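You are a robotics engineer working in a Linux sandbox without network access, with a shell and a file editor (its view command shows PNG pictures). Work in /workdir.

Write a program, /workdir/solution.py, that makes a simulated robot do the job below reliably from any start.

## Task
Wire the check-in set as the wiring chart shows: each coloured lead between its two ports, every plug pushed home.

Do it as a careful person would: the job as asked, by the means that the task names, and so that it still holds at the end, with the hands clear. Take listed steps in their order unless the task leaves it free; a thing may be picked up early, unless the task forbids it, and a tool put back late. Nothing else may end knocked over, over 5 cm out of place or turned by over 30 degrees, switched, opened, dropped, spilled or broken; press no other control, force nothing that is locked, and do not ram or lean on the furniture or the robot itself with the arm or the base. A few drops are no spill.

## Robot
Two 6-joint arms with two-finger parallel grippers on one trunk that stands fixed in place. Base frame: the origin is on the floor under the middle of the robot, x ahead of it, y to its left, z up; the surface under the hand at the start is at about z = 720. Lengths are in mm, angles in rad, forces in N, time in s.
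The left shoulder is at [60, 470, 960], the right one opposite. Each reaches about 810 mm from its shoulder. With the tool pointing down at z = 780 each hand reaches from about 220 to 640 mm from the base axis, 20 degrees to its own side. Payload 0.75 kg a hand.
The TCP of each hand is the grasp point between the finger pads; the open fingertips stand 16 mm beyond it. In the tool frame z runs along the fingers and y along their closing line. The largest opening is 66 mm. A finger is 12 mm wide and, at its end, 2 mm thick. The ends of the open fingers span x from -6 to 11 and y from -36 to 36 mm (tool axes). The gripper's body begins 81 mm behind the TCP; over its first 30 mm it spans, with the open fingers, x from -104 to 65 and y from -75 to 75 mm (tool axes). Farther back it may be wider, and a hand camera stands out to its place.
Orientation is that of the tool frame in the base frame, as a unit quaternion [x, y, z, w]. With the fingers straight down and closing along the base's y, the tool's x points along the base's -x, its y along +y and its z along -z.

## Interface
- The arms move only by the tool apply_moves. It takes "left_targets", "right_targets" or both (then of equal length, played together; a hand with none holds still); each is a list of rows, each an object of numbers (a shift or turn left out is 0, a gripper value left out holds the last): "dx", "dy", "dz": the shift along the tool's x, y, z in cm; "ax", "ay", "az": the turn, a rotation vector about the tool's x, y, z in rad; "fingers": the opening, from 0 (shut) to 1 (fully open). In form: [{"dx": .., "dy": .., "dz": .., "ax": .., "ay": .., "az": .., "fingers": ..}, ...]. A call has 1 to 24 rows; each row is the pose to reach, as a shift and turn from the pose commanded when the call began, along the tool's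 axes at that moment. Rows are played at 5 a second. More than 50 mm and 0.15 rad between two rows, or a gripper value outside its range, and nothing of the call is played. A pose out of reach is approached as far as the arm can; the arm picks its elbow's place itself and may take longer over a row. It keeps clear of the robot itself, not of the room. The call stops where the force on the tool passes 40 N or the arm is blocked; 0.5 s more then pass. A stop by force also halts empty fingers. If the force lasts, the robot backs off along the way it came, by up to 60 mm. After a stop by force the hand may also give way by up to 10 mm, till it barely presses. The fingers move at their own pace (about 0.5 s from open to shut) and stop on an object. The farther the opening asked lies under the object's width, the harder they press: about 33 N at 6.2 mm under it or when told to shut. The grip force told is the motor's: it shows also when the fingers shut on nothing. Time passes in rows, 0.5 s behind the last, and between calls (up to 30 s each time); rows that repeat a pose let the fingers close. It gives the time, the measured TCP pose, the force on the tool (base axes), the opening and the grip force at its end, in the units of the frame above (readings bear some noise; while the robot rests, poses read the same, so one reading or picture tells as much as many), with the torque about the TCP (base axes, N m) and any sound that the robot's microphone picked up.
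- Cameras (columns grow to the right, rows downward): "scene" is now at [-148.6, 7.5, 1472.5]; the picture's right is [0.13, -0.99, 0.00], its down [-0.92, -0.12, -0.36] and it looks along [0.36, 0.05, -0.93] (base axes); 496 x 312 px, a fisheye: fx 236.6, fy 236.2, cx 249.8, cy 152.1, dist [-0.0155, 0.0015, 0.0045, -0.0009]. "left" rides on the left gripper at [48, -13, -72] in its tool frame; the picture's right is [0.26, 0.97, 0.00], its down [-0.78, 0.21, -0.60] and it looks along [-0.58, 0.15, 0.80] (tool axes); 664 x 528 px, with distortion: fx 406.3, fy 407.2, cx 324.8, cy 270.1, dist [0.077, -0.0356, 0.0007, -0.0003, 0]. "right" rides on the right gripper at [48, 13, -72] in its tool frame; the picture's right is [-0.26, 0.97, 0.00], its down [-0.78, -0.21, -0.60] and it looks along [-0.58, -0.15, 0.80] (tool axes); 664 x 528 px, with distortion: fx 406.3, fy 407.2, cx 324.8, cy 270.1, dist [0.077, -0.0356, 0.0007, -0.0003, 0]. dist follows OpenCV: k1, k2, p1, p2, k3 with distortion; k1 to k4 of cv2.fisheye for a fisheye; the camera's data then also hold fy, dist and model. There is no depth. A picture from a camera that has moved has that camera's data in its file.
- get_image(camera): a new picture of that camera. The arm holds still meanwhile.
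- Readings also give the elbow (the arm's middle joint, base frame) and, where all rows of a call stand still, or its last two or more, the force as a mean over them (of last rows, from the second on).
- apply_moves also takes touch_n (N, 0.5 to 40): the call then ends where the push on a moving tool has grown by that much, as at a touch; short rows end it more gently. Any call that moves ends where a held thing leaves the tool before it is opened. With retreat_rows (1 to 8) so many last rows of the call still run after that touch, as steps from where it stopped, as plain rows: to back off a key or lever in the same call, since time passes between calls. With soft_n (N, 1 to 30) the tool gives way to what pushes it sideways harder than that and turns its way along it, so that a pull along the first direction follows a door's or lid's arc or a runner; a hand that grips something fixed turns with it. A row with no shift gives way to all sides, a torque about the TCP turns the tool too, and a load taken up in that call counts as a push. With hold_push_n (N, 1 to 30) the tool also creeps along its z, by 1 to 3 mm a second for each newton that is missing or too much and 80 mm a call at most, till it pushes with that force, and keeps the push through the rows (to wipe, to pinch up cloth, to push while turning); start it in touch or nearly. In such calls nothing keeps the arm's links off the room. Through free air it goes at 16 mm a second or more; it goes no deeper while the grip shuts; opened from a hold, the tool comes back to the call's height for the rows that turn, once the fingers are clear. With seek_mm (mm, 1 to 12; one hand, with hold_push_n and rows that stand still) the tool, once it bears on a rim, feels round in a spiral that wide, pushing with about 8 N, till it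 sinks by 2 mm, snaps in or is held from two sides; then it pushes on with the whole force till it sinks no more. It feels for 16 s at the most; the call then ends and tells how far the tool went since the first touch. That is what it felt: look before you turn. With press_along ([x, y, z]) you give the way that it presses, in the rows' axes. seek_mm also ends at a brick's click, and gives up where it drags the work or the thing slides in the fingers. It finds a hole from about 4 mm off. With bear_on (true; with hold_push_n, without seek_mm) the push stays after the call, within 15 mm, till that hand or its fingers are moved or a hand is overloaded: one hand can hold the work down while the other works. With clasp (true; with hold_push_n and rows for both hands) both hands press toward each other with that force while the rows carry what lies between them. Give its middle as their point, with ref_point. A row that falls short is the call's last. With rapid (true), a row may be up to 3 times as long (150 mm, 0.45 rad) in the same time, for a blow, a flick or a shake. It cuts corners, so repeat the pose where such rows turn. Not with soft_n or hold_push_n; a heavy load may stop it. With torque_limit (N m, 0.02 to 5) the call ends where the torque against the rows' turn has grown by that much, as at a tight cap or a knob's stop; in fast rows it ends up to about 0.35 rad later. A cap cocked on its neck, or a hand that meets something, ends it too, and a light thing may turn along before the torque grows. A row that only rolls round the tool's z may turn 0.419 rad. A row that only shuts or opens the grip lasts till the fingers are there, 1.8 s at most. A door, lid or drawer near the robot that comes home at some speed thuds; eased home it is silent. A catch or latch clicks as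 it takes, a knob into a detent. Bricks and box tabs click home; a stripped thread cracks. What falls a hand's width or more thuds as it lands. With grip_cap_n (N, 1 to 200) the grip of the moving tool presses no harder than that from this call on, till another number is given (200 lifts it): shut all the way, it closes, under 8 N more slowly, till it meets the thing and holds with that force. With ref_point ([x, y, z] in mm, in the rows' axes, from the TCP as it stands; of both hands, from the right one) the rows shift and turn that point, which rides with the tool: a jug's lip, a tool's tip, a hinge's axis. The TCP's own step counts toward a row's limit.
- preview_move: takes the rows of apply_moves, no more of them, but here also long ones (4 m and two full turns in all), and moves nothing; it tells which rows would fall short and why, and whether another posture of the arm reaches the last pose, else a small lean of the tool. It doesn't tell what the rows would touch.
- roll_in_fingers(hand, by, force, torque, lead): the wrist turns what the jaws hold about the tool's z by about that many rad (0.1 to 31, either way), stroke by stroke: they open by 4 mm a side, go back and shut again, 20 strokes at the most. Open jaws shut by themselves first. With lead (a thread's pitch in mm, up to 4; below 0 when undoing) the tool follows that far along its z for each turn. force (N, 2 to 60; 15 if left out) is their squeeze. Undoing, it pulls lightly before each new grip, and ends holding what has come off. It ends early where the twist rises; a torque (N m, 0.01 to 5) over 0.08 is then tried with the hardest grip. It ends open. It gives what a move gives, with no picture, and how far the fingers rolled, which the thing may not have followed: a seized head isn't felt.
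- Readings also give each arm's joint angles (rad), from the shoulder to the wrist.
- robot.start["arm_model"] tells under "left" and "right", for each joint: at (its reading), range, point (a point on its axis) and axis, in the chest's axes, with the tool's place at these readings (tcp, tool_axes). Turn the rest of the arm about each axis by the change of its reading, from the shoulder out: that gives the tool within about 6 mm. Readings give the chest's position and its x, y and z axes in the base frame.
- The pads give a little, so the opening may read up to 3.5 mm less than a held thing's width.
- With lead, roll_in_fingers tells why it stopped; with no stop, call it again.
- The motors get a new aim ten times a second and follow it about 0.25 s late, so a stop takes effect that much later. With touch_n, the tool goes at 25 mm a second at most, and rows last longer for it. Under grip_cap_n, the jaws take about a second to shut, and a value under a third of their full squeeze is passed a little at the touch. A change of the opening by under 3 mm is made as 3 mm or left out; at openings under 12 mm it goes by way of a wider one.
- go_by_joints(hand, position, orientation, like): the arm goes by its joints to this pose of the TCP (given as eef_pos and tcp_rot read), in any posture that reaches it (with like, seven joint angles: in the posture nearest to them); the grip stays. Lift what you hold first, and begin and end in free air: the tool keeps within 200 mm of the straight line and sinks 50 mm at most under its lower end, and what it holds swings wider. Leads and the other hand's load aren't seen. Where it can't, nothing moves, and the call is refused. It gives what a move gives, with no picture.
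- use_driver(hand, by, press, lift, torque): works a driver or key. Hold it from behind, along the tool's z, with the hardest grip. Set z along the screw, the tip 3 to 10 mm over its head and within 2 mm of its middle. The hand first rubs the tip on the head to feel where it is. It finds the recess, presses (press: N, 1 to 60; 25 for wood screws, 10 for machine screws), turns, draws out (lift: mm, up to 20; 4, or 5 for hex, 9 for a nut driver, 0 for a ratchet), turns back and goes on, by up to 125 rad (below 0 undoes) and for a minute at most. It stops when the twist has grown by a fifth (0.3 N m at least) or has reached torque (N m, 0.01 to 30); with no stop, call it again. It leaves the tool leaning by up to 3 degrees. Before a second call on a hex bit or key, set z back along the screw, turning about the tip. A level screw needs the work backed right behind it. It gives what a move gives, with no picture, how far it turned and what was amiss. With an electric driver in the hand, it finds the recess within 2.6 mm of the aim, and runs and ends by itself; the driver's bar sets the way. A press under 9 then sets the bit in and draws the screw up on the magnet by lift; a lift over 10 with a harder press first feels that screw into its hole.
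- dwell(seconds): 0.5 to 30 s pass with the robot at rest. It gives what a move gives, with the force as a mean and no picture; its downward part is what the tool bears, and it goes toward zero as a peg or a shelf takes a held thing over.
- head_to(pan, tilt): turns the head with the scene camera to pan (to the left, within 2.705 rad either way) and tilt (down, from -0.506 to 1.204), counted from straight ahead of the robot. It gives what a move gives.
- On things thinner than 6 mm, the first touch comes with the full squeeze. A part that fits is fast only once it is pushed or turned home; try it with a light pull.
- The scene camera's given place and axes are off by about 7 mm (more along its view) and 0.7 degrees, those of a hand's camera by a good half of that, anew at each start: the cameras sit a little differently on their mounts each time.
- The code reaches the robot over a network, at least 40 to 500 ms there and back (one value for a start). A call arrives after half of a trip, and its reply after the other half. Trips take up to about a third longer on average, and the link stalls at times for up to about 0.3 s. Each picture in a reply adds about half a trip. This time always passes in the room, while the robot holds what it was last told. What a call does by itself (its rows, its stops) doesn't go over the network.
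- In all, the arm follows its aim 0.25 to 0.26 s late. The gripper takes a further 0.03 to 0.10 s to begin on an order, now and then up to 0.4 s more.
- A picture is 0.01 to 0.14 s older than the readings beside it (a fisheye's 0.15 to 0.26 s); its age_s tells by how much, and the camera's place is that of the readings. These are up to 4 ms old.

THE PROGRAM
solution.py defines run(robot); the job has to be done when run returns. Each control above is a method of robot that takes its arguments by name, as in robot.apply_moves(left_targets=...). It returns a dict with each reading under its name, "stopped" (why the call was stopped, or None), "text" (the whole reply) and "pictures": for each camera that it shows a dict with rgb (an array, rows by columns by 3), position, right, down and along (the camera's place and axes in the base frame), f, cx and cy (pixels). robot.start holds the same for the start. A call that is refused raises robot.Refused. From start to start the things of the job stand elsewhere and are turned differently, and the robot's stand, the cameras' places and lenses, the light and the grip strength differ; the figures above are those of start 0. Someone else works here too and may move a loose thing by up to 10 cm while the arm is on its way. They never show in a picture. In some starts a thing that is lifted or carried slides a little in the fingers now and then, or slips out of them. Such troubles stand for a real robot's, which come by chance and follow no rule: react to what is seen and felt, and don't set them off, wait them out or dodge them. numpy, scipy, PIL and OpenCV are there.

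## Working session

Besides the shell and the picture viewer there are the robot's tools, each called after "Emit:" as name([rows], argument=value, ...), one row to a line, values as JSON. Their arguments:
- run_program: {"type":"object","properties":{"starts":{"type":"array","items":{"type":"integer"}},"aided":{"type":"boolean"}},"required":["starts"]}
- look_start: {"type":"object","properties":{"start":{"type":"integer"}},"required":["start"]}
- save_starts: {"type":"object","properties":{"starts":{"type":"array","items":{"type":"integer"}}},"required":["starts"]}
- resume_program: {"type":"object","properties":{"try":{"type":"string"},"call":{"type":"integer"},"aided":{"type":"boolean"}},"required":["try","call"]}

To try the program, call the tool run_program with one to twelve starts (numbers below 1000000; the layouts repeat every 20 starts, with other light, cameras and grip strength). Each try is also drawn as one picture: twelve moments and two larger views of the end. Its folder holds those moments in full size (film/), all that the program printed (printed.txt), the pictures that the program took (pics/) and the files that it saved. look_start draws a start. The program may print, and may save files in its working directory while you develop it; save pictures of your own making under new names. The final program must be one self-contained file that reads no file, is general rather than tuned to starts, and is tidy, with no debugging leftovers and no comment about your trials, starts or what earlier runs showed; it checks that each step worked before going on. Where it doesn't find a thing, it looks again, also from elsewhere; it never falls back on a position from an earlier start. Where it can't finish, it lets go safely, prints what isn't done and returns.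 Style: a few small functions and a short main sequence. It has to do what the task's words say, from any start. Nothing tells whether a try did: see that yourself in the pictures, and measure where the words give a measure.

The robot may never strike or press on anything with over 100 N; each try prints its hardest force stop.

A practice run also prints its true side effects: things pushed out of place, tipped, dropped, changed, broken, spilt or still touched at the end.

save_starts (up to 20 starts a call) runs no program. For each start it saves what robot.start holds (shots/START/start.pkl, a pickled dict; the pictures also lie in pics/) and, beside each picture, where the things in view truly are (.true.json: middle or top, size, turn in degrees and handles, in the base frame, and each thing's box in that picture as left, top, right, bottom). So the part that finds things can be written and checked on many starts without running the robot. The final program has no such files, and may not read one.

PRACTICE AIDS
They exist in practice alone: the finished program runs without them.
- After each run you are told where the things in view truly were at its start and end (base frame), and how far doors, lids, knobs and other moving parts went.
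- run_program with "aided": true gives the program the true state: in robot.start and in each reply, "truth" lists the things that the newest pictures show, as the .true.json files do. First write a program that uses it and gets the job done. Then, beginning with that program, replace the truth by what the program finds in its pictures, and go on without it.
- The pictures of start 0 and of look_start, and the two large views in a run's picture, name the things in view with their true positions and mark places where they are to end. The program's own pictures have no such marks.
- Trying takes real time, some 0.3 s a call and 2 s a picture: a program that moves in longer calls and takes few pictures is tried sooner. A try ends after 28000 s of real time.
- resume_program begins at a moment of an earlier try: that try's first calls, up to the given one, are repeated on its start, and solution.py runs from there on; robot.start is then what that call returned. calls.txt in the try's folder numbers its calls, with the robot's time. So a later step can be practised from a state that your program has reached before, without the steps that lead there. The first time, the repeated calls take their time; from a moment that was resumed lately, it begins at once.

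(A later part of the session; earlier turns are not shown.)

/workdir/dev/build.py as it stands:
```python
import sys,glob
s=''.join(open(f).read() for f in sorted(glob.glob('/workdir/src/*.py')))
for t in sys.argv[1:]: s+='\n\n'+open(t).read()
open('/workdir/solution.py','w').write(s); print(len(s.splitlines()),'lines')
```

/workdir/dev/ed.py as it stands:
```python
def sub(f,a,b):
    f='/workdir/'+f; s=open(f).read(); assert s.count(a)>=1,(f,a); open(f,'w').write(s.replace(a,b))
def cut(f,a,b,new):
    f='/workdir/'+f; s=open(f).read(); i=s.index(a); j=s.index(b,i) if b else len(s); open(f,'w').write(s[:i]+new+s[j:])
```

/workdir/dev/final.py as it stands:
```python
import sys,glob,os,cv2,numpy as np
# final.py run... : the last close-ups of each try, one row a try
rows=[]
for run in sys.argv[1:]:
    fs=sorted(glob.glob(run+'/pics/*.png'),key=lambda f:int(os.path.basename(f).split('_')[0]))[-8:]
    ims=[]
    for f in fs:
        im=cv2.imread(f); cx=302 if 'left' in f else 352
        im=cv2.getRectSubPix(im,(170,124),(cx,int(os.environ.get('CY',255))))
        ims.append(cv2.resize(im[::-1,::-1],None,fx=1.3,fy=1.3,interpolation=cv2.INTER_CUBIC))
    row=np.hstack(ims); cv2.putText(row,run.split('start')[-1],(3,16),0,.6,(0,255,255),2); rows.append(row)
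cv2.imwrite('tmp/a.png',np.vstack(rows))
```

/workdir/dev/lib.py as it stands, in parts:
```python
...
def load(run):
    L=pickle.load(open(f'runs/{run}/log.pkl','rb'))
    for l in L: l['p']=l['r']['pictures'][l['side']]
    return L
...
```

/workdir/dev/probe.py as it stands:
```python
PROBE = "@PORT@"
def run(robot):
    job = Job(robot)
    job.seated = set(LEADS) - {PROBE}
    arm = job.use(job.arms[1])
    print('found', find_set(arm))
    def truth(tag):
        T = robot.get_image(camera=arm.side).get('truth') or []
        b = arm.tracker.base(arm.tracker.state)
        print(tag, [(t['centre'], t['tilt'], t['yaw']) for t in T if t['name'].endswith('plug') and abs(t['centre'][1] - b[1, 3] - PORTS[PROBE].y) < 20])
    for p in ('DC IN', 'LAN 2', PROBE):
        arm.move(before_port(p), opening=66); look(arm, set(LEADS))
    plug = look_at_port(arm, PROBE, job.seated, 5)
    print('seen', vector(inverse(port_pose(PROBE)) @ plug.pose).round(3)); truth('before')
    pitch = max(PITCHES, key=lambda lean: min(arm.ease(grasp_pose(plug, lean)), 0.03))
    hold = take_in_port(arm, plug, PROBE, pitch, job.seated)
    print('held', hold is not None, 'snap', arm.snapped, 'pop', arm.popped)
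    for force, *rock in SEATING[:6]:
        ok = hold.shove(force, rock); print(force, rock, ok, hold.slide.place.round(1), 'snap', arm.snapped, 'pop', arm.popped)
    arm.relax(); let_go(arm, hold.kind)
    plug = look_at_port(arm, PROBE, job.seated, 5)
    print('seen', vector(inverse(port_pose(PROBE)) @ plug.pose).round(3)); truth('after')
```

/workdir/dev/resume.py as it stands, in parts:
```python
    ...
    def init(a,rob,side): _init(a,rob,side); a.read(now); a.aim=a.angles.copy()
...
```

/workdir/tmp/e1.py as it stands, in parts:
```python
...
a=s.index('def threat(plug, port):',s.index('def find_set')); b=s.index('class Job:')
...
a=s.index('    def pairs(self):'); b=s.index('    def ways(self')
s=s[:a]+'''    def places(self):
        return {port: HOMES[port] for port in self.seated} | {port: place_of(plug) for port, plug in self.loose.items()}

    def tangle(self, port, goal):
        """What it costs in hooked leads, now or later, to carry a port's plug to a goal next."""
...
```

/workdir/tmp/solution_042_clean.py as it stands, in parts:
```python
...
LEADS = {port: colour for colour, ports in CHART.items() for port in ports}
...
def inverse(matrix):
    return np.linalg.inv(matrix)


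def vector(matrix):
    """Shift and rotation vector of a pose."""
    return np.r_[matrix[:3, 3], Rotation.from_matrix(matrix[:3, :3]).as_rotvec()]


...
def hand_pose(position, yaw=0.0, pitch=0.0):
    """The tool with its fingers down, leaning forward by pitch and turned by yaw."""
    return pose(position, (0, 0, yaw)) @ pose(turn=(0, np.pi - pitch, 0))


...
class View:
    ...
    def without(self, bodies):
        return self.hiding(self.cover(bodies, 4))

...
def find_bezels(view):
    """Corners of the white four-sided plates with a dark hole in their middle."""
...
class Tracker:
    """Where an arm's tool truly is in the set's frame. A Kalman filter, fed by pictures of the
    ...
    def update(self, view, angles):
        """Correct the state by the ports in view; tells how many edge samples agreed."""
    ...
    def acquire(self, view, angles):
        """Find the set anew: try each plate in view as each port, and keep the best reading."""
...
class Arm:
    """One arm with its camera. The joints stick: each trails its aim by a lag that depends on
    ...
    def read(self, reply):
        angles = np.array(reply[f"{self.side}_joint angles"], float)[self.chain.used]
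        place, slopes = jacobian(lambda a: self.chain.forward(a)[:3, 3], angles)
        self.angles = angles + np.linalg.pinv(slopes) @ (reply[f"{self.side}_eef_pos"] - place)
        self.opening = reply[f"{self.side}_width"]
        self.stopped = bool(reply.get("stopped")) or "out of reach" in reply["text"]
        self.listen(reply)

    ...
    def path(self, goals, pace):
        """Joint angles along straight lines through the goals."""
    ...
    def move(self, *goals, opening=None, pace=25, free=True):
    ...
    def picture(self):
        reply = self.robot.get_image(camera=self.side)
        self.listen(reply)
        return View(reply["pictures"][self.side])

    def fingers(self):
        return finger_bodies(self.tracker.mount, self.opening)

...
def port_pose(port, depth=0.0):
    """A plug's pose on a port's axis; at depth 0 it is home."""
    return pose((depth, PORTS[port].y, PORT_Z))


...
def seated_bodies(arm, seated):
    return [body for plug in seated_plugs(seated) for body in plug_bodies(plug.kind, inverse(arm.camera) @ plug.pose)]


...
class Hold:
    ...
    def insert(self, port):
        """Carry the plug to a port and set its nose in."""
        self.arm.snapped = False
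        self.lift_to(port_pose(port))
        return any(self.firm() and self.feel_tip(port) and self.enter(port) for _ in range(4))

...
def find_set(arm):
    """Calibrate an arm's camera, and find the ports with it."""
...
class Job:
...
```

Emit:
resume_program(try="042_start305", call=653, aided=true)

```text
start 305: the program crashed; ended at 871 s after 0 calls; force stops 2, the hardest at 40 N; side effects: none; picture: runs/043_start305/film.png
truly, at the start (base frame, mm): green lead middle [262.0, 72.0, 724.0]; green plug middle [355.0, 173.0, 725.0], turned -69.0 degrees; green plug middle [378.0, 38.0, 725.0], turned -71.0 degrees; orange lead middle [290.0, -43.0, 724.0]; orange plug middle [401.0, -14.0, 726.0], turned -111.0 degrees; orange plug middle [391.0, -134.0, 725.0], turned -108.0 degrees; blue lead middle [289.0, -138.0, 723.0]; blue plug middle [409.0, -84.0, 727.0], turned -96.0 degrees; blue plug middle [394.0, -215.0, 727.0], turned -96.0 degrees; red lead middle [322.0, -272.0, 723.0]; red plug middle [458.0, -272.0, 726.0], turned -125.0 degrees; red plug middle [382.0, -380.0, 726.0], turned -125.0 degrees; short rail middle [325.0, 397.0, 728.0], turned 0.0 degrees
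truly, at the end (base frame, mm): green lead middle [363.0, 141.0, 742.0]; green plug middle [466.0, 238.0, 761.0], turned -90.0 degrees; green plug middle [466.0, 42.0, 761.0], turned -90.0 degrees; orange lead middle [358.0, 63.0, 739.0]; orange plug middle [466.0, 128.0, 761.0], turned -90.0 degrees; orange plug middle [465.0, -5.0, 760.0], turned -89.0 degrees; blue lead middle [359.0, -172.0, 739.0]; blue plug middle [469.0, -96.0, 761.0], turned -90.0 degrees; blue plug middle [469.0, -240.0, 761.0], turned -90.0 degrees; red lead middle [364.0, -254.0, 742.0]; red plug middle [466.0, -142.0, 761.0], turned -90.0 degrees; red plug middle [466.0, -354.0, 761.0], turned -91.0 degrees; short rail middle [325.0, 397.0, 728.0], turned 0.0 degrees; short rail middle [325.0, 443.0, 728.0], turned 0.0 degrees; long rail middle [380.0, 489.0, 728.0], turned 0.0 degrees; long rail middle [380.0, 535.0, 728.0], turned 0.0 degrees
Traceback (most recent call last):
  File "solution.py", line 1552, in run
    job = Job(robot)
  File "solution.py", line 1350, in __init__
    self.arms = Arm(robot, "left"), Arm(robot, "right")
                ~~~^^^^^^^^^^^^^^^
  File "solution.py", line 732, in __init__
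    self.given = inverse(self.chain.forward(self.angles)) @ camera_pose(robot.start["pictures"][side])
                                                                        ~~~~~~~~~~~~~~~~~~~~~~~^^^^^^
KeyError: 'left'
```

```bash
cd /workdir && python3 - <<'E'
import sys; sys.path.insert(0,'dev')
from ed import *
sub('dev/probe.py','''def run(robot):
    job = Job(robot)
''','''def run(real):
    import pickle
    class R:
        def __getattr__(s, k): return getattr(real, k)
    robot = R(); robot.start = pickle.load(open('/workdir/shots/@START@/start.pkl', 'rb')); robot.start.setdefault('text', '')
    now = real.dwell(seconds=0.5); init = Arm.__init__
    def later(a, rob, side): init(a, rob, side); a.read(now); a.aim = a.angles.copy()
    Arm.__init__ = later
    job = Job(robot)
''')
E
sed 's/@PORT@/USB 2/; s/@START@/305/' dev/probe.py > tmp/probe.py && python3 dev/build.py tmp/probe.py
```

```text
1578 lines
```

Emit:
save_starts(starts=[305,308])

```text
shots/305: start.pkl, pics/000_scene.true.json, pics/000_right.true.json, pics/000_left.true.json
shots/308: start.pkl, pics/000_scene.true.json, pics/000_right.true.json, pics/000_left.true.json
```

Emit:
resume_program(try="042_start305", call=653, aided=true)

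```text
start 305: the program ran to its end; ended at 920 s after 39 calls; force stops 0; side effects: none; picture: runs/045_start305/film.png
truly, at the start (base frame, mm): green lead middle [262.0, 72.0, 724.0]; green plug middle [355.0, 173.0, 725.0], turned -69.0 degrees; green plug middle [378.0, 38.0, 725.0], turned -71.0 degrees; orange lead middle [290.0, -43.0, 724.0]; orange plug middle [401.0, -14.0, 726.0], turned -111.0 degrees; orange plug middle [391.0, -134.0, 725.0], turned -108.0 degrees; blue lead middle [289.0, -138.0, 723.0]; blue plug middle [409.0, -84.0, 727.0], turned -96.0 degrees; blue plug middle [394.0, -215.0, 727.0], turned -96.0 degrees; red lead middle [322.0, -272.0, 723.0]; red plug middle [458.0, -272.0, 726.0], turned -125.0 degrees; red plug middle [382.0, -380.0, 726.0], turned -125.0 degrees; short rail middle [325.0, 397.0, 728.0], turned 0.0 degrees
truly, at the end (base frame, mm): green lead middle [363.0, 141.0, 742.0]; green plug middle [466.0, 238.0, 761.0], turned -90.0 degrees; green plug middle [466.0, 42.0, 761.0], turned -90.0 degrees; orange lead middle [358.0, 63.0, 740.0]; orange plug middle [466.0, -4.0, 761.0], turned -91.0 degrees; blue lead middle [359.0, -172.0, 739.0]; red lead middle [364.0, -254.0, 742.0]; red plug middle [466.0, -142.0, 761.0], turned -90.0 degrees; short rail middle [325.0, 397.0, 728.0], turned 0.0 degrees; short rail middle [325.0, 443.0, 728.0], turned 0.0 degrees; long rail middle [380.0, 489.0, 728.0], turned 0.0 degrees; long rail middle [380.0, 535.0, 728.0], turned 0.0 degrees; side wall middle [425.0, 588.0, 754.0], turned 0.0 degrees; wiring chart middle [746.0, -34.0, 853.0], turned -98.0 degrees; side wall middle [425.0, 632.0, 754.0], turned 0.0 degrees; wall stand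 middle [425.0, 610.0, 728.0], turned -90.0 degrees
found True
seen [-1.272e+00 -1.460e-01 -6.900e-02  1.000e-03 -4.500e-02  2.200e-02]
before [([465.0, -5.0, 760.0], 93, -89.0)]
held True snap False pop False
22 [0, 0] True [ 8.1 -0.1 -0.2] snap False pop False
28 [0, 0] True [ 8.  -0.2 -0.1] snap False pop False
33 [-2.5, 0] True [ 8.6  0.1 -0.2] snap False pop False
35 [2, 0] True [ 8.8 -0.  -0.7] snap False pop False
35 [-1, 2.5] True [ 9.   0.7 -0.4] snap False pop False
35 [-1, -2.5] True [ 9.3 -1.1 -0.3] snap False pop False
seen [-0.771  0.124  0.524  0.007 -0.029 -0.015]
after [([466.0, -4.0, 761.0], 90, -91.0)]
```

```bash
cd /workdir && sed 's/@PORT@/POWER/; s/@START@/308/' dev/probe.py > tmp/probe.py && python3 dev/build.py tmp/probe.py
```

```text
1578 lines
```

Emit:
resume_program(try="042_start308", call=721, aided=true)

```text
start 308: the program crashed; ended at 957 s after 27 calls; force stops 5, the hardest at 40 N; side effects: none; picture: runs/046_start308/film.png
truly, at the start (base frame, mm): green lead middle [284.0, 130.0, 723.0]; green plug middle [389.0, 204.0, 725.0], turned -85.0 degrees; green plug middle [400.0, 73.0, 725.0], turned -85.0 degrees; orange lead middle [330.0, -109.0, 723.0]; orange plug middle [412.0, -9.0, 725.0], turned -70.0 degrees; orange plug middle [457.0, -133.0, 725.0], turned -70.0 degrees; blue lead middle [277.0, -22.0, 724.0]; blue plug middle [394.0, 36.0, 727.0], turned -94.0 degrees; blue plug middle [386.0, -95.0, 727.0], turned -93.0 degrees; red lead middle [281.0, -317.0, 723.0]; red plug middle [391.0, -249.0, 726.0], turned -89.0 degrees; red plug middle [393.0, -381.0, 726.0], turned -89.0 degrees; short rail middle [325.0, 397.0, 728.0], turned 0.0 degrees; short rail middle [325.0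, 443.0, 728.0], turned 0.0 degrees
truly, at the end (base frame, mm): green lead middle [363.0, 142.0, 740.0]; green plug middle [466.0, 238.0, 761.0], turned -90.0 degrees; green plug middle [466.0, 42.0, 761.0], turned -91.0 degrees; orange lead middle [358.0, 61.0, 740.0]; orange plug middle [466.0, 128.0, 761.0], turned -90.0 degrees; orange plug middle [466.0, -4.0, 761.0], turned -90.0 degrees; blue lead middle [359.0, -166.0, 739.0]; blue plug middle [469.0, -96.0, 761.0], turned -90.0 degrees; blue plug middle [469.0, -240.0, 761.0], turned -90.0 degrees; red lead middle [364.0, -248.0, 743.0]; red plug middle [465.0, -354.0, 761.0], turned -90.0 degrees; short rail middle [325.0, 397.0, 728.0], turned 0.0 degrees; short rail middle [325.0, 443.0, 728.0], turned 0.0 degrees; long rail middle [380.0, 489.0, 728.0], turned 0.0 degrees; long rail middle [380.0, 535.0, 728.0], turned 0.0 degrees; side wall middle [425.0, 588.0, 754.0], turned 0.0 degrees
found False
Traceback (most recent call last):
  File "solution.py", line 1570, in run
    print('seen', vector(inverse(port_pose(PROBE)) @ plug.pose).round(3)); truth('before')
                                                     ^^^^^^^^^
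AttributeError: 'NoneType' object has no attribute 'pose'
```

```bash
cd /workdir && python3 - <<'E'
import sys; sys.path.insert(0,'dev')
from ed import *
sub('dev/probe.py','''    print('found', find_set(arm))
''','''    acquire = Tracker.acquire
    def told(t, view, angles):
        r = acquire(t, view, angles); print('calibration', round(arm.agreement, 2), 'open plates', len(find_bezels(view)), r); return r
    Tracker.acquire = told
    if not find_set(arm):
        arm.tracker.state[:3] = 481, -50, 0; arm.tracker.spread[:3, :3] = np.diag([3, 3, 0.005]) ** 2
        for z in (140, 110):
            arm.move(hand_pose((-130, -60, z), 0, 0.35), opening=66)
            view = arm.picture().without(arm.fingers()); print('matched', arm.tracker.update(view.without(seated_bodies(arm, set(LEADS))), arm.angles))
''')
sub('dev/probe.py',"    print('seen', vector(inverse(port_pose(PROBE)) @ plug.pose).round(3)); truth('before')\n","    if plug is None: return print('not seen')\n    print('seen', vector(inverse(port_pose(PROBE)) @ plug.pose).round(3)); truth('before')\n")
E
sed 's/@PORT@/POWER/; s/@START@/308/' dev/probe.py > tmp/probe.py && python3 dev/build.py tmp/probe.py
```

```text
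1587 lines
```

Emit:
resume_program(try="042_start308", call=721, aided=true)

```text
start 308: the program ran to its end; ended at 981 s after 45 calls; force stops 0; side effects: none; picture: runs/047_start308/film.png
truly, at the start (base frame, mm): green lead middle [284.0, 130.0, 723.0]; green plug middle [389.0, 204.0, 725.0], turned -85.0 degrees; green plug middle [400.0, 73.0, 725.0], turned -85.0 degrees; orange lead middle [330.0, -109.0, 723.0]; orange plug middle [412.0, -9.0, 725.0], turned -70.0 degrees; orange plug middle [457.0, -133.0, 725.0], turned -70.0 degrees; blue lead middle [277.0, -22.0, 724.0]; blue plug middle [394.0, 36.0, 727.0], turned -94.0 degrees; blue plug middle [386.0, -95.0, 727.0], turned -93.0 degrees; red lead middle [281.0, -317.0, 723.0]; red plug middle [391.0, -249.0, 726.0], turned -89.0 degrees; red plug middle [393.0, -381.0, 726.0], turned -89.0 degrees; short rail middle [325.0, 397.0, 728.0], turned 0.0 degrees; short rail middle [325.0, 443.0, 728.0], turned 0.0 degrees
truly, at the end (base frame, mm): green lead middle [363.0, 142.0, 740.0]; orange lead middle [358.0, 61.0, 740.0]; orange plug middle [466.0, 128.0, 761.0], turned -90.0 degrees; blue lead middle [359.0, -166.0, 739.0]; blue plug middle [469.0, -240.0, 761.0], turned -90.0 degrees; red lead middle [364.0, -248.0, 742.0]; red plug middle [466.0, -354.0, 761.0], turned -92.0 degrees; short rail middle [325.0, 397.0, 728.0], turned 0.0 degrees; short rail middle [325.0, 443.0, 728.0], turned 0.0 degrees; long rail middle [380.0, 489.0, 728.0], turned 0.0 degrees; long rail middle [380.0, 535.0, 728.0], turned 0.0 degrees; side wall middle [425.0, 588.0, 754.0], turned 0.0 degrees; side wall middle [425.0, 632.0, 754.0], turned 0.0 degrees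; wall stand middle [425.0, 610.0, 728.0], turned -90.0 degrees
calibration 0.88 open plates 1 False
calibration 0.88 open plates 1 False
calibration 0.88 open plates 0 False
calibration 0.88 open plates 1 False
calibration 0.88 open plates 0 False
matched 54
matched 69
seen [-0.588  0.15  -0.036  0.005  0.004  0.002]
before [([465.0, -354.0, 761.0], 89, -90.0)]
held True snap False pop False
22 [0, 0] True [ 8.2 -0.  -0.4] snap False pop False
28 [0, 0] True [ 8.2 -0.1 -0.4] snap False pop False
33 [-2.5, 0] True [9.2 0.1 0.4] snap False pop False
35 [2, 0] True [ 8.6 -0.5  0.2] snap False pop False
35 [-1, 2.5] True [ 9.5  1.2 -0.2] snap False pop False
35 [-1, -2.5] True [ 9.4 -1.1  0.3] snap False pop False
seen [-0.735  0.474  0.091  0.007 -0.006 -0.019]
after [([466.0, -354.0, 761.0], 90, -92.0)]
```

```bash
cd /workdir && python3 dev/build.py && md5sum solution.py tmp/solution_042_clean.py
```

```text
1547 lines
dbc672e5a37fed11680c9a00de7198a4  solution.py
dbc672e5a37fed11680c9a00de7198a4  tmp/solution_042_clean.py
```

Emit:
run_program(starts=[310,311,312,313,314,315,316,317,318,319])

```text
start 310: the program ran to its end; ended at 899 s after 748 calls; force stops 5, the hardest at 44 N; side effects: none; picture: runs/048_start310/film.png
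truly, at the start (base frame, mm): green lead middle [283.0, 155.0, 723.0]; green plug middle [411.0, 164.0, 725.0], turned -117.0 degrees; green plug middle [352.0, 46.0, 725.0], turned -117.0 degrees; orange lead middle [313.0, -115.0, 723.0]; orange plug middle [411.0, -35.0, 725.0], turned -82.0 degrees; orange plug middle [433.0, -165.0, 725.0], turned -82.0 degrees; blue lead middle [257.0, -150.0, 724.0]; blue plug middle [361.0, -75.0, 728.0], turned -84.0 degrees; blue plug middle [378.0, -203.0, 727.0], turned -85.0 degrees; red lead middle [269.0, -289.0, 723.0]; red plug middle [394.0, -254.0, 726.0], turned -105.0 degrees; red plug middle [360.0, -381.0, 726.0], turned -105.0 degrees; short rail middle [325.0, 397.0, 728.0], turned 0.0 degrees
truly, at the end (base frame, mm): green lead middle [363.0, 141.0, 740.0]; green plug middle [466.0, 238.0, 761.0], turned -90.0 degrees; orange lead middle [358.0, 63.0, 740.0]; orange plug middle [466.0, 128.0, 761.0], turned -90.0 degrees; blue lead middle [359.0, -166.0, 739.0]; blue plug middle [469.0, -240.0, 761.0], turned -90.0 degrees; red lead middle [364.0, -249.0, 742.0]; red plug middle [466.0, -142.0, 761.0], turned -90.0 degrees; red plug middle [466.0, -354.0, 761.0], turned -91.0 degrees; short rail middle [325.0, 397.0, 728.0], turned 0.0 degrees; short rail middle [325.0, 443.0, 728.0], turned 0.0 degrees; long rail middle [380.0, 489.0, 728.0], turned 0.0 degrees; long rail middle [380.0, 535.0, 728.0], turned 0.0 degrees; side wall middle [425.0, 588.0, 754.0], turned 0.0 degrees; side wall middle [425.0, 632.0, 754.0], turned 0.0 degrees; wall stand middle [425.0, 610.0, 728.0], turned -90.0 degrees
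All leads are plugged in.

start 311: the program ran to its end; ended at 821 s after 644 calls; force stops 3, the hardest at 40 N; side effects: none; picture: runs/048_start311/film.png
truly, at the start (base frame, mm): green lead middle [307.0, 53.0, 723.0]; green plug middle [411.0, 128.0, 725.0], turned -85.0 degrees; green plug middle [422.0, -3.0, 725.0], turned -85.0 degrees; orange lead middle [269.0, -34.0, 724.0]; orange plug middle [354.0, 63.0, 725.0], turned -72.0 degrees; orange plug middle [394.0, -63.0, 725.0], turned -72.0 degrees; blue lead middle [335.0, -204.0, 723.0]; blue plug middle [454.0, -153.0, 727.0], turned -97.0 degrees; blue plug middle [440.0, -285.0, 727.0], turned -96.0 degrees; red lead middle [274.0, -324.0, 724.0]; red plug middle [351.0, -221.0, 726.0], turned -67.0 degrees; red plug middle [403.0, -343.0, 726.0], turned -68.0 degrees; short rail middle [325.0, 347.0, 728.0], turned 0.0 degrees
truly, at the end (base frame, mm): green lead middle [363.0, 91.0, 740.0]; green plug middle [466.0, -8.0, 761.0], turned -90.0 degrees; orange lead middle [358.0, 11.0, 740.0]; orange plug middle [466.0, 78.0, 760.0], turned -90.0 degrees; orange plug middle [466.0, -54.0, 761.0], turned -90.0 degrees; blue lead middle [359.0, -217.0, 739.0]; blue plug middle [469.0, -146.0, 761.0], turned -90.0 degrees; blue plug middle [469.0, -290.0, 761.0], turned -90.0 degrees; red lead middle [364.0, -298.0, 744.0]; red plug middle [466.0, -192.0, 761.0], turned -90.0 degrees; red plug middle [466.0, -404.0, 762.0], turned -90.0 degrees; short rail middle [325.0, 393.0, 728.0], turned 0.0 degrees; short rail middle [325.0, 347.0, 728.0], turned 0.0 degrees; long rail middle [380.0, 439.0, 728.0], turned 0.0 degrees; long rail middle [380.0, 485.0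, 728.0], turned 0.0 degrees; side wall middle [425.0, 538.0, 754.0], turned 0.0 degrees
All leads are plugged in.

start 312: the program ran to its end; ended at 860 s after 699 calls; force stops 6, the hardest at 40 N; side effects: none; picture: runs/048_start312/film.png
truly, at the start (base frame, mm): green lead middle [341.0, 174.0, 723.0]; green plug middle [470.0, 169.0, 725.0], turned -61.0 degrees; orange lead middle [323.0, 51.0, 725.0]; orange plug middle [437.0, 105.0, 726.0], turned -95.0 degrees; orange plug middle [430.0, -19.0, 725.0], turned -96.0 degrees; blue lead middle [376.0, 7.0, 723.0]; blue plug middle [502.0, 39.0, 727.0], turned -105.0 degrees; blue plug middle [467.0, -88.0, 727.0], turned -106.0 degrees; red lead middle [363.0, -375.0, 723.0]; red plug middle [445.0, -276.0, 726.0], turned -70.0 degrees; red plug middle [490.0, -400.0, 726.0], turned -70.0 degrees
truly, at the end (base frame, mm): green lead middle [413.0, 141.0, 741.0]; green plug middle [516.0, 42.0, 761.0], turned -90.0 degrees; orange lead middle [408.0, 63.0, 740.0]; orange plug middle [516.0, 128.0, 761.0], turned -90.0 degrees; orange plug middle [516.0, -4.0, 761.0], turned -90.0 degrees; blue lead middle [409.0, -169.0, 739.0]; red lead middle [414.0, -247.0, 742.0]; red plug middle [516.0, -354.0, 761.0], turned -90.0 degrees; short rail middle [375.0, 397.0, 728.0], turned 0.0 degrees; short rail middle [375.0, 443.0, 728.0], turned 0.0 degrees; long rail middle [430.0, 489.0, 728.0], turned 0.0 degrees; long rail middle [430.0, 535.0, 728.0], turned 0.0 degrees; side wall middle [475.0, 588.0, 754.0], turned 0.0 degrees; side wall middle [475.0, 632.0, 754.0], turned 0.0 degrees; wall stand middle [475.0, 610.0, 728.0], turned -90.0 degrees; red goal wall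 middle [364.0, 755.0, 750.0], turned -90.0 degrees
All leads are plugged in.

start 313: the program ran to its end; ended at 907 s after 699 calls; force stops 4, the hardest at 40 N; side effects: none; picture: runs/048_start313/film.png
truly, at the start (base frame, mm): green lead middle [286.0, 141.0, 723.0]; green plug middle [400.0, 200.0, 725.0], turned -93.0 degrees; green plug middle [392.0, 68.0, 725.0], turned -93.0 degrees; orange lead middle [324.0, -12.0, 724.0]; orange plug middle [460.0, -11.0, 725.0], turned -119.0 degrees; orange plug middle [373.0, -133.0, 726.0], turned -126.0 degrees; blue lead middle [335.0, -156.0, 723.0]; blue plug middle [438.0, -76.0, 727.0], turned -88.0 degrees; blue plug middle [455.0, -209.0, 727.0], turned -83.0 degrees; red lead middle [307.0, -396.0, 723.0]; red plug middle [367.0, -282.0, 726.0], turned -59.0 degrees; red plug middle [436.0, -395.0, 726.0], turned -59.0 degrees; wiring chart middle [709.0, -42.0, 853.0], turned -88.0 degrees; short rail middle [325.0, 397.0, 728.0], turned 0.0 degrees; short rail middle [325.0, 443.0, 728.0], turned 0.0 degrees
truly, at the end (base frame, mm): green lead middle [363.0, 142.0, 740.0]; green plug middle [466.0, 42.0, 761.0], turned -91.0 degrees; orange lead middle [358.0, 62.0, 740.0]; orange plug middle [466.0, 128.0, 760.0], turned -90.0 degrees; orange plug middle [466.0, -4.0, 761.0], turned -90.0 degrees; blue lead middle [359.0, -169.0, 739.0]; blue plug middle [469.0, -240.0, 761.0], turned -90.0 degrees; red lead middle [364.0, -248.0, 743.0]; red plug middle [466.0, -142.0, 761.0], turned -90.0 degrees; red plug middle [466.0, -354.0, 761.0], turned -90.0 degrees; short rail middle [325.0, 397.0, 728.0], turned 0.0 degrees; short rail middle [325.0, 443.0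, 728.0], turned 0.0 degrees; long rail middle [380.0, 489.0, 728.0], turned 0.0 degrees; long rail middle [380.0, 535.0, 728.0], turned 0.0 degrees; side wall middle [425.0, 588.0, 754.0], turned 0.0 degrees; side wall middle [425.0, 632.0, 754.0], turned 0.0 degrees
All leads are plugged in.

start 314: the program ran to its end; ended at 925 s after 690 calls; force stops 1, the hardest at 40 N; side effects: none; picture: runs/048_start314/film.png
truly, at the start (base frame, mm): green lead middle [300.0, 64.0, 723.0]; green plug middle [365.0, 173.0, 725.0], turned -64.0 degrees; green plug middle [429.0, 57.0, 725.0], turned -60.0 degrees; orange lead middle [292.0, -83.0, 724.0]; orange plug middle [391.0, -6.0, 725.0], turned -81.0 degrees; orange plug middle [412.0, -127.0, 725.0], turned -85.0 degrees; blue lead middle [280.0, -109.0, 723.0]; blue plug middle [406.0, -68.0, 727.0], turned -99.0 degrees; blue plug middle [375.0, -196.0, 727.0], turned -102.0 degrees; red lead middle [271.0, -316.0, 723.0]; red plug middle [394.0, -277.0, 726.0], turned -103.0 degrees; red plug middle [365.0, -405.0, 726.0], turned -103.0 degrees; short rail middle [325.0, 397.0, 728.0], turned 0.0 degrees; short rail middle [325.0, 443.0, 728.0], turned 0.0 degrees; wiring chart middle [744.0, -3.0, 853.0], turned -97.0 degrees
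truly, at the end (base frame, mm): green lead middle [363.0, 142.0, 740.0]; green plug middle [466.0, 43.0, 761.0], turned -92.0 degrees; orange lead middle [358.0, 63.0, 739.0]; orange plug middle [465.0, 128.0, 760.0], turned -91.0 degrees; orange plug middle [466.0, -4.0, 760.0], turned -91.0 degrees; blue lead middle [359.0, -173.0, 740.0]; blue plug middle [469.0, -240.0, 761.0], turned -90.0 degrees; red lead middle [364.0, -247.0, 743.0]; red plug middle [466.0, -142.0, 761.0], turned -90.0 degrees; red plug middle [466.0, -354.0, 761.0], turned -91.0 degrees; short rail middle [325.0, 397.0, 728.0], turned 0.0 degrees; short rail middle [325.0, 443.0, 728.0], turned 0.0 degrees; long rail middle [380.0, 489.0, 728.0], turned 0.0 degrees; long rail middle [380.0, 535.0, 728.0], turned 0.0 degrees; side wall middle [425.0, 588.0, 754.0], turned 0.0 degrees; side wall middle [425.0, 632.0, 754.0], turned 0.0 degrees
All leads are plugged in.

start 315: the program ran to its end; ended at 859 s after 689 calls; force stops 5, the hardest at 40 N; side effects: none; picture: runs/048_start315/film.png
truly, at the start (base frame, mm): green lead middle [294.0, 202.0, 723.0]; green plug middle [422.0, 208.0, 725.0], turned -118.0 degrees; green plug middle [360.0, 91.0, 725.0], turned -118.0 degrees; orange lead middle [296.0, -184.0, 724.0]; orange plug middle [348.0, -67.0, 726.0], turned -54.0 degrees; orange plug middle [425.0, -174.0, 725.0], turned -55.0 degrees; blue lead middle [268.0, -169.0, 724.0]; blue plug middle [392.0, -119.0, 727.0], turned -101.0 degrees; blue plug middle [367.0, -250.0, 728.0], turned -94.0 degrees; red lead middle [305.0, -337.0, 723.0]; red plug middle [432.0, -316.0, 726.0], turned -111.0 degrees; red plug middle [384.0, -439.0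, 726.0], turned -111.0 degrees; short rail middle [325.0, 347.0, 728.0], turned 0.0 degrees
truly, at the end (base frame, mm): green lead middle [363.0, 90.0, 740.0]; green plug middle [466.0, 188.0, 761.0], turned -90.0 degrees; orange lead middle [358.0, 11.0, 741.0]; orange plug middle [466.0, 78.0, 761.0], turned -90.0 degrees; blue lead middle [359.0, -222.0, 740.0]; blue plug middle [469.0, -146.0, 761.0], turned -90.0 degrees; blue plug middle [469.0, -290.0, 761.0], turned -90.0 degrees; red lead middle [364.0, -296.0, 743.0]; red plug middle [466.0, -192.0, 761.0], turned -90.0 degrees; red plug middle [466.0, -404.0, 761.0], turned -91.0 degrees; short rail middle [325.0, 393.0, 728.0], turned 0.0 degrees; short rail middle [325.0, 347.0, 728.0], turned 0.0 degrees; long rail middle [380.0, 439.0, 728.0], turned 0.0 degrees; long rail middle [380.0, 485.0, 728.0], turned 0.0 degrees; side wall middle [425.0, 538.0, 754.0], turned 0.0 degrees; side wall middle [425.0, 582.0, 754.0], turned 0.0 degrees
All leads are plugged in.

start 316: the program ran to its end; ended at 836 s after 652 calls; force stops 6, the hardest at 40 N; side effects: none; picture: runs/048_start316/film.png
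truly, at the start (base frame, mm): green lead middle [260.0, 65.0, 724.0]; green plug middle [351.0, 156.0, 725.0], turned -75.0 degrees; green plug middle [384.0, 28.0, 725.0], turned -75.0 degrees; orange lead middle [272.0, 3.0, 723.0]; orange plug middle [364.0, 92.0, 725.0], turned -77.0 degrees; orange plug middle [394.0, -37.0, 725.0], turned -77.0 degrees; blue lead middle [295.0, -151.0, 723.0]; blue plug middle [406.0, -82.0, 727.0], turned -88.0 degrees; blue plug middle [410.0, -214.0, 727.0], turned -88.0 degrees; red lead middle [272.0, -291.0, 723.0]; red plug middle [401.0, -282.0, 726.0], turned -117.0 degrees; red plug middle [341.0, -400.0, 726.0], turned -117.0 degrees; short rail middle [325.0, 397.0, 728.0], turned 0.0 degrees
truly, at the end (base frame, mm): green lead middle [363.0, 140.0, 742.0]; green plug middle [466.0, 42.0, 761.0], turned -91.0 degrees; orange lead middle [358.0, 66.0, 741.0]; orange plug middle [466.0, -4.0, 762.0], turned -91.0 degrees; blue lead middle [359.0, -173.0, 739.0]; blue plug middle [469.0, -240.0, 761.0], turned -90.0 degrees; red lead middle [364.0, -247.0, 743.0]; red plug middle [466.0, -142.0, 761.0], turned -90.0 degrees; red plug middle [466.0, -354.0, 761.0], turned -90.0 degrees; short rail middle [325.0, 397.0, 728.0], turned 0.0 degrees; short rail middle [325.0, 443.0, 728.0], turned 0.0 degrees; long rail middle [380.0, 489.0, 728.0], turned 0.0 degrees; long rail middle [380.0, 535.0, 728.0], turned 0.0 degrees; side wall middle [425.0, 588.0, 754.0], turned 0.0 degrees; side wall middle [425.0, 632.0, 754.0], turned 0.0 degrees; wall stand middle [425.0, 610.0, 728.0], turned -90.0 degrees
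All leads are plugged in.

start 317: the program ran to its end; ended at 842 s after 643 calls; force stops 4, the hardest at 40 N; side effects: none; picture: runs/048_start317/film.png
truly, at the start (base frame, mm): green lead middle [304.0, 117.0, 724.0]; green plug middle [429.0, 160.0, 725.0], turned -103.0 degrees; green plug middle [396.0, 31.0, 725.0], turned -99.0 degrees; orange lead middle [338.0, 50.0, 723.0]; orange plug middle [450.0, 115.0, 725.0], turned -91.0 degrees; orange plug middle [447.0, -17.0, 725.0], turned -92.0 degrees; blue lead middle [289.0, -130.0, 723.0]; blue plug middle [401.0, -63.0, 727.0], turned -90.0 degrees; blue plug middle [402.0, -195.0, 727.0], turned -90.0 degrees; red lead middle [268.0, -308.0, 723.0]; red plug middle [376.0, -237.0, 726.0], turned -87.0 degrees; red plug middle [382.0, -369.0, 726.0], turned -87.0 degrees; short rail middle [325.0, 397.0, 728.0], turned 0.0 degrees; short rail middle [325.0, 443.0, 728.0], turned 0.0 degrees; wiring chart middle [714.0, 15.0, 853.0], turned -89.0 degrees
truly, at the end (base frame, mm): green lead middle [363.0, 140.0, 742.0]; green plug middle [466.0, 238.0, 761.0], turned -90.0 degrees; orange lead middle [358.0, 65.0, 740.0]; blue lead middle [359.0, -172.0, 740.0]; blue plug middle [469.0, -240.0, 761.0], turned -90.0 degrees; red lead middle [364.0, -247.0, 743.0]; red plug middle [466.0, -142.0, 761.0], turned -89.0 degrees; red plug middle [466.0, -354.0, 761.0], turned -91.0 degrees; short rail middle [325.0, 397.0, 728.0], turned 0.0 degrees; short rail middle [325.0, 443.0, 728.0], turned 0.0 degrees; long rail middle [380.0, 489.0, 728.0], turned 0.0 degrees; long rail middle [380.0, 535.0, 728.0], turned 0.0 degrees; side wall middle [425.0, 588.0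, 754.0], turned 0.0 degrees; side wall middle [425.0, 632.0, 754.0], turned 0.0 degrees; wall stand middle [425.0, 610.0, 728.0], turned -90.0 degrees
All leads are plugged in.

start 318: the program ran to its end; ended at 817 s after 690 calls; force stops 3, the hardest at 40 N; side effects: none; picture: runs/048_start318/film.png
truly, at the start (base frame, mm): green lead middle [329.0, 197.0, 723.0]; green plug middle [406.0, 299.0, 725.0], turned -68.0 degrees; green plug middle [456.0, 176.0, 725.0], turned -68.0 degrees; orange lead middle [368.0, -60.0, 723.0]; orange plug middle [496.0, -19.0, 725.0], turned -103.0 degrees; orange plug middle [452.0, -152.0, 725.0], turned -100.0 degrees; blue lead middle [351.0, -58.0, 724.0]; blue plug middle [444.0, 31.0, 727.0], turned -78.0 degrees; blue plug middle [477.0, -91.0, 727.0], turned -74.0 degrees; red lead middle [378.0, -302.0, 723.0]; red plug middle [500.0, -259.0, 726.0], turned -101.0 degrees; red plug middle [474.0, -389.0, 726.0], turned -101.0 degrees; short rail middle [375.0, 397.0, 728.0], turned 0.0 degrees
truly, at the end (base frame, mm): green lead middle [413.0, 142.0, 740.0]; green plug middle [516.0, 238.0, 761.0], turned -90.0 degrees; orange lead middle [408.0, 63.0, 740.0]; blue lead middle [409.0, -166.0, 739.0]; red lead middle [414.0, -248.0, 742.0]; red plug middle [516.0, -142.0, 761.0], turned -89.0 degrees; red plug middle [516.0, -354.0, 761.0], turned -90.0 degrees; short rail middle [375.0, 397.0, 728.0], turned 0.0 degrees; short rail middle [375.0, 443.0, 728.0], turned 0.0 degrees; long rail middle [430.0, 489.0, 728.0], turned 0.0 degrees; long rail middle [430.0, 535.0, 728.0], turned 0.0 degrees; side wall middle [475.0, 588.0, 754.0], turned 0.0 degrees; side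 wall middle [475.0, 632.0, 754.0], turned 0.0 degrees; wall stand middle [475.0, 610.0, 728.0], turned -90.0 degrees
All leads are plugged in.

start 319: the program ran to its end; ended at 843 s after 640 calls; force stops 4, the hardest at 40 N; side effects: none; picture: runs/048_start319/film.png
truly, at the start (base frame, mm): green lead middle [272.0, 116.0, 724.0]; green plug middle [375.0, 185.0, 725.0], turned -89.0 degrees; green plug middle [389.0, 57.0, 725.0], turned -87.0 degrees; orange lead middle [318.0, 77.0, 723.0]; orange plug middle [439.0, 101.0, 725.0], turned -113.0 degrees; orange plug middle [401.0, -26.0, 725.0], turned -110.0 degrees; blue lead middle [265.0, -150.0, 723.0]; blue plug middle [372.0, -75.0, 727.0], turned -85.0 degrees; blue plug middle [383.0, -207.0, 727.0], turned -85.0 degrees; red lead middle [308.0, -301.0, 723.0]; red plug middle [426.0, -248.0, 726.0], turned -97.0 degrees; red plug middle [411.0, -379.0, 726.0], turned -97.0 degrees; short rail middle [325.0, 397.0, 728.0], turned 0.0 degrees
truly, at the end (base frame, mm): green lead middle [363.0, 141.0, 742.0]; green plug middle [466.0, 42.0, 761.0], turned -90.0 degrees; orange lead middle [358.0, 63.0, 740.0]; orange plug middle [466.0, -4.0, 761.0], turned -90.0 degrees; blue lead middle [359.0, -172.0, 740.0]; red lead middle [364.0, -246.0, 743.0]; red plug middle [466.0, -354.0, 761.0], turned -91.0 degrees; short rail middle [325.0, 397.0, 728.0], turned 0.0 degrees; short rail middle [325.0, 443.0, 728.0], turned 0.0 degrees; long rail middle [380.0, 489.0, 728.0], turned 0.0 degrees; long rail middle [380.0, 535.0, 728.0], turned 0.0 degrees; side wall middle [425.0, 588.0, 754.0], turned 0.0 degrees; side wall middle [425.0, 632.0, 754.0],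 turned 0.0 degrees; wall stand middle [425.0, 610.0, 728.0], turned -90.0 degrees; red goal wall middle [314.0, 755.0, 750.0], turned -90.0 degrees
All leads are plugged in.
```

```bash
cd /workdir && python3 dev/final.py runs/048_start31* && sed "s/@PORT@/KEY WRITER/; s/@START@/314/; s/job.arms\[1\]/job.arms[0]/; s/('DC IN', 'LAN 2', PROBE)/('USB 2', 'USB 1', 'PRINTER', PROBE)/; s/(-130, -60, z)/(-130, 40, z)/" dev/probe.py > tmp/probe.py && python3 dev/build.py tmp/probe.py
```

```text
1587 lines
```

View /workdir/tmp/a.png

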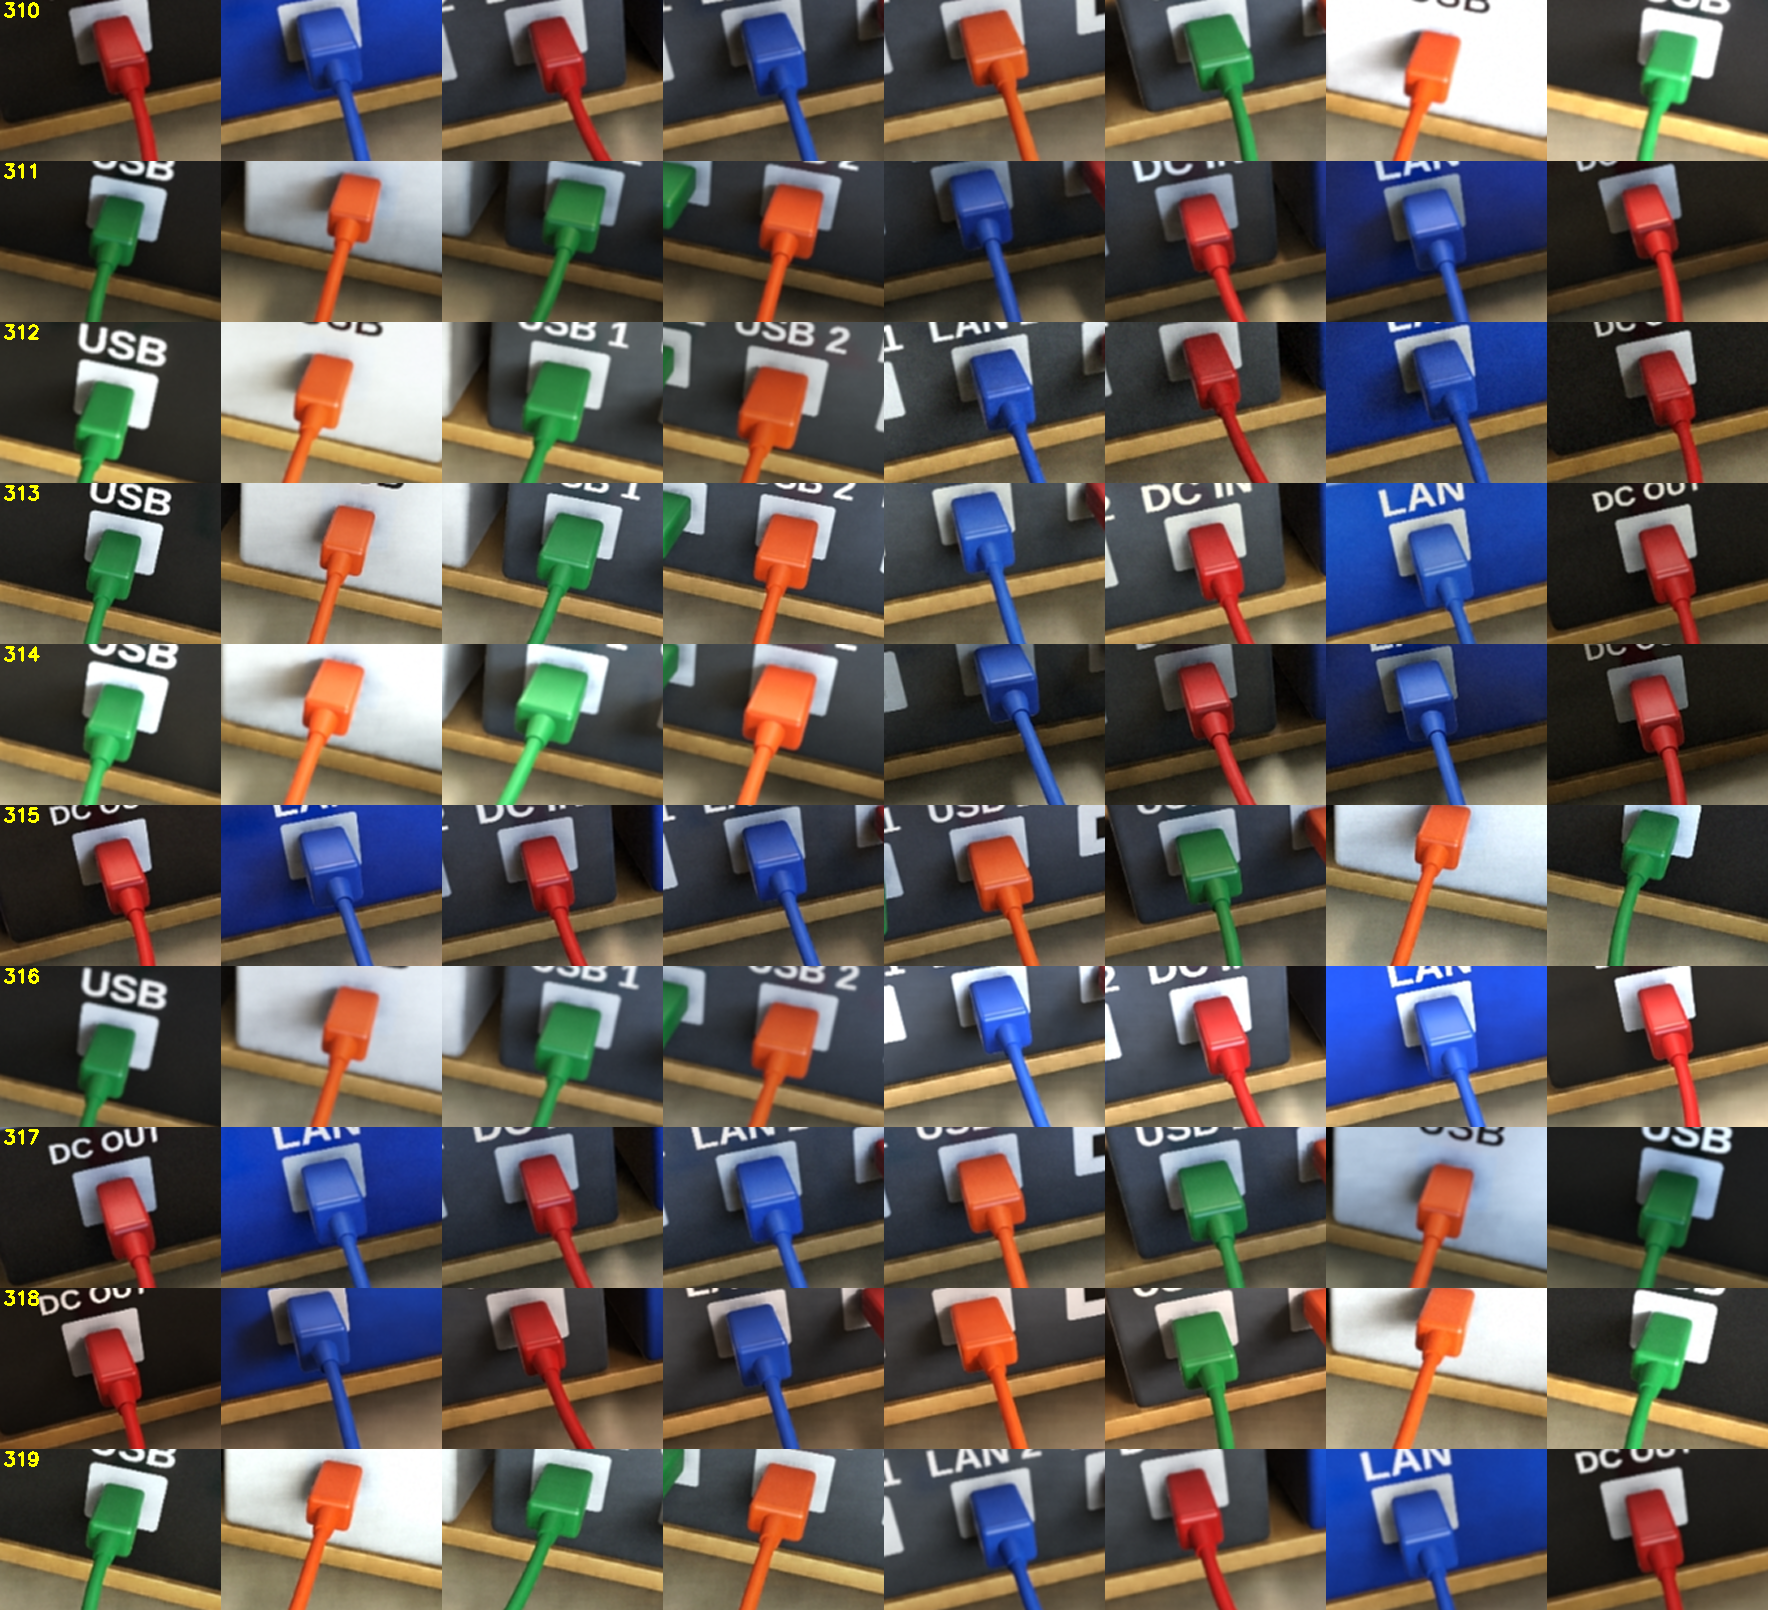

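Emit:
save_starts(starts=[314])

```text
shots/314: start.pkl, pics/000_scene.true.json, pics/000_right.true.json, pics/000_left.true.json
```

Emit:
resume_program(try="048_start314", call=690, aided=true)

```text
start 314: the program ran to its end; ended at 989 s after 49 calls; force stops 1, the hardest at 40 N; side effects: none; picture: runs/050_start314/film.png
truly, at the start (base frame, mm): green lead middle [300.0, 64.0, 723.0]; green plug middle [365.0, 173.0, 725.0], turned -64.0 degrees; green plug middle [429.0, 57.0, 725.0], turned -60.0 degrees; orange lead middle [292.0, -83.0, 724.0]; orange plug middle [391.0, -6.0, 725.0], turned -81.0 degrees; orange plug middle [412.0, -127.0, 725.0], turned -85.0 degrees; blue lead middle [280.0, -109.0, 723.0]; blue plug middle [406.0, -68.0, 727.0], turned -99.0 degrees; blue plug middle [375.0, -196.0, 727.0], turned -102.0 degrees; red lead middle [271.0, -316.0, 723.0]; red plug middle [394.0, -277.0, 726.0], turned -103.0 degrees; red plug middle [365.0, -405.0, 726.0], turned -103.0 degrees; short rail middle [325.0, 397.0, 728.0], turned 0.0 degrees; short rail middle [325.0, 443.0, 728.0], turned 0.0 degrees; wiring chart middle [744.0, -3.0, 853.0], turned -97.0 degrees
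truly, at the end (base frame, mm): green lead middle [363.0, 142.0, 740.0]; orange lead middle [358.0, 63.0, 739.0]; orange plug middle [465.0, 128.0, 760.0], turned -90.0 degrees; blue lead middle [359.0, -173.0, 740.0]; blue plug middle [469.0, -240.0, 761.0], turned -90.0 degrees; red lead middle [364.0, -247.0, 743.0]; red plug middle [466.0, -142.0, 761.0], turned -90.0 degrees; red plug middle [466.0, -354.0, 761.0], turned -91.0 degrees; short rail middle [325.0, 397.0, 728.0], turned 0.0 degrees; short rail middle [325.0, 443.0, 728.0], turned 0.0 degrees; wiring chart middle [744.0, -3.0, 853.0], turned -97.0 degrees; long rail middle [380.0, 489.0, 728.0], turned 0.0 degrees; long rail middle [380.0, 535.0, 728.0], turned 0.0 degrees
calibration 0.79 open plates 1 False
calibration 0.79 open plates 0 False
calibration 0.79 open plates 1 False
calibration 0.79 open plates 0 False
calibration 0.79 open plates 1 True
seen [-1.188  0.086  0.428  0.002 -0.029 -0.011]
before [([465.0, 128.0, 760.0], 92, -91.0)]
held True snap False pop False
22 [0, 0] True [ 4.9 -0.1 -0. ] snap False pop False
28 [0, 0] True [ 5.1 -0.1 -0.1] snap False pop False
33 [-2.5, 0] True [4.8 0.  0.5] snap False pop False
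35 [2, 0] True [ 5.3 -0.   0.5] snap False pop False
35 [-1, 2.5] True [5.3 0.7 0.6] snap False pop False
35 [-1, -2.5] True [ 5.8 -1.   0.3] snap False pop False
seen [-1.104  0.026  0.066 -0.002 -0.018  0.006]
after [([465.0, 128.0, 760.0], 93, -90.0)]
```

```bash
cd /workdir && python3 dev/build.py && md5sum solution.py tmp/solution_042_clean.py runs/048_start314/solution.py
```

```text
1547 lines
dbc672e5a37fed11680c9a00de7198a4  solution.py
dbc672e5a37fed11680c9a00de7198a4  tmp/solution_042_clean.py
dbc672e5a37fed11680c9a00de7198a4  runs/048_start314/solution.py
```

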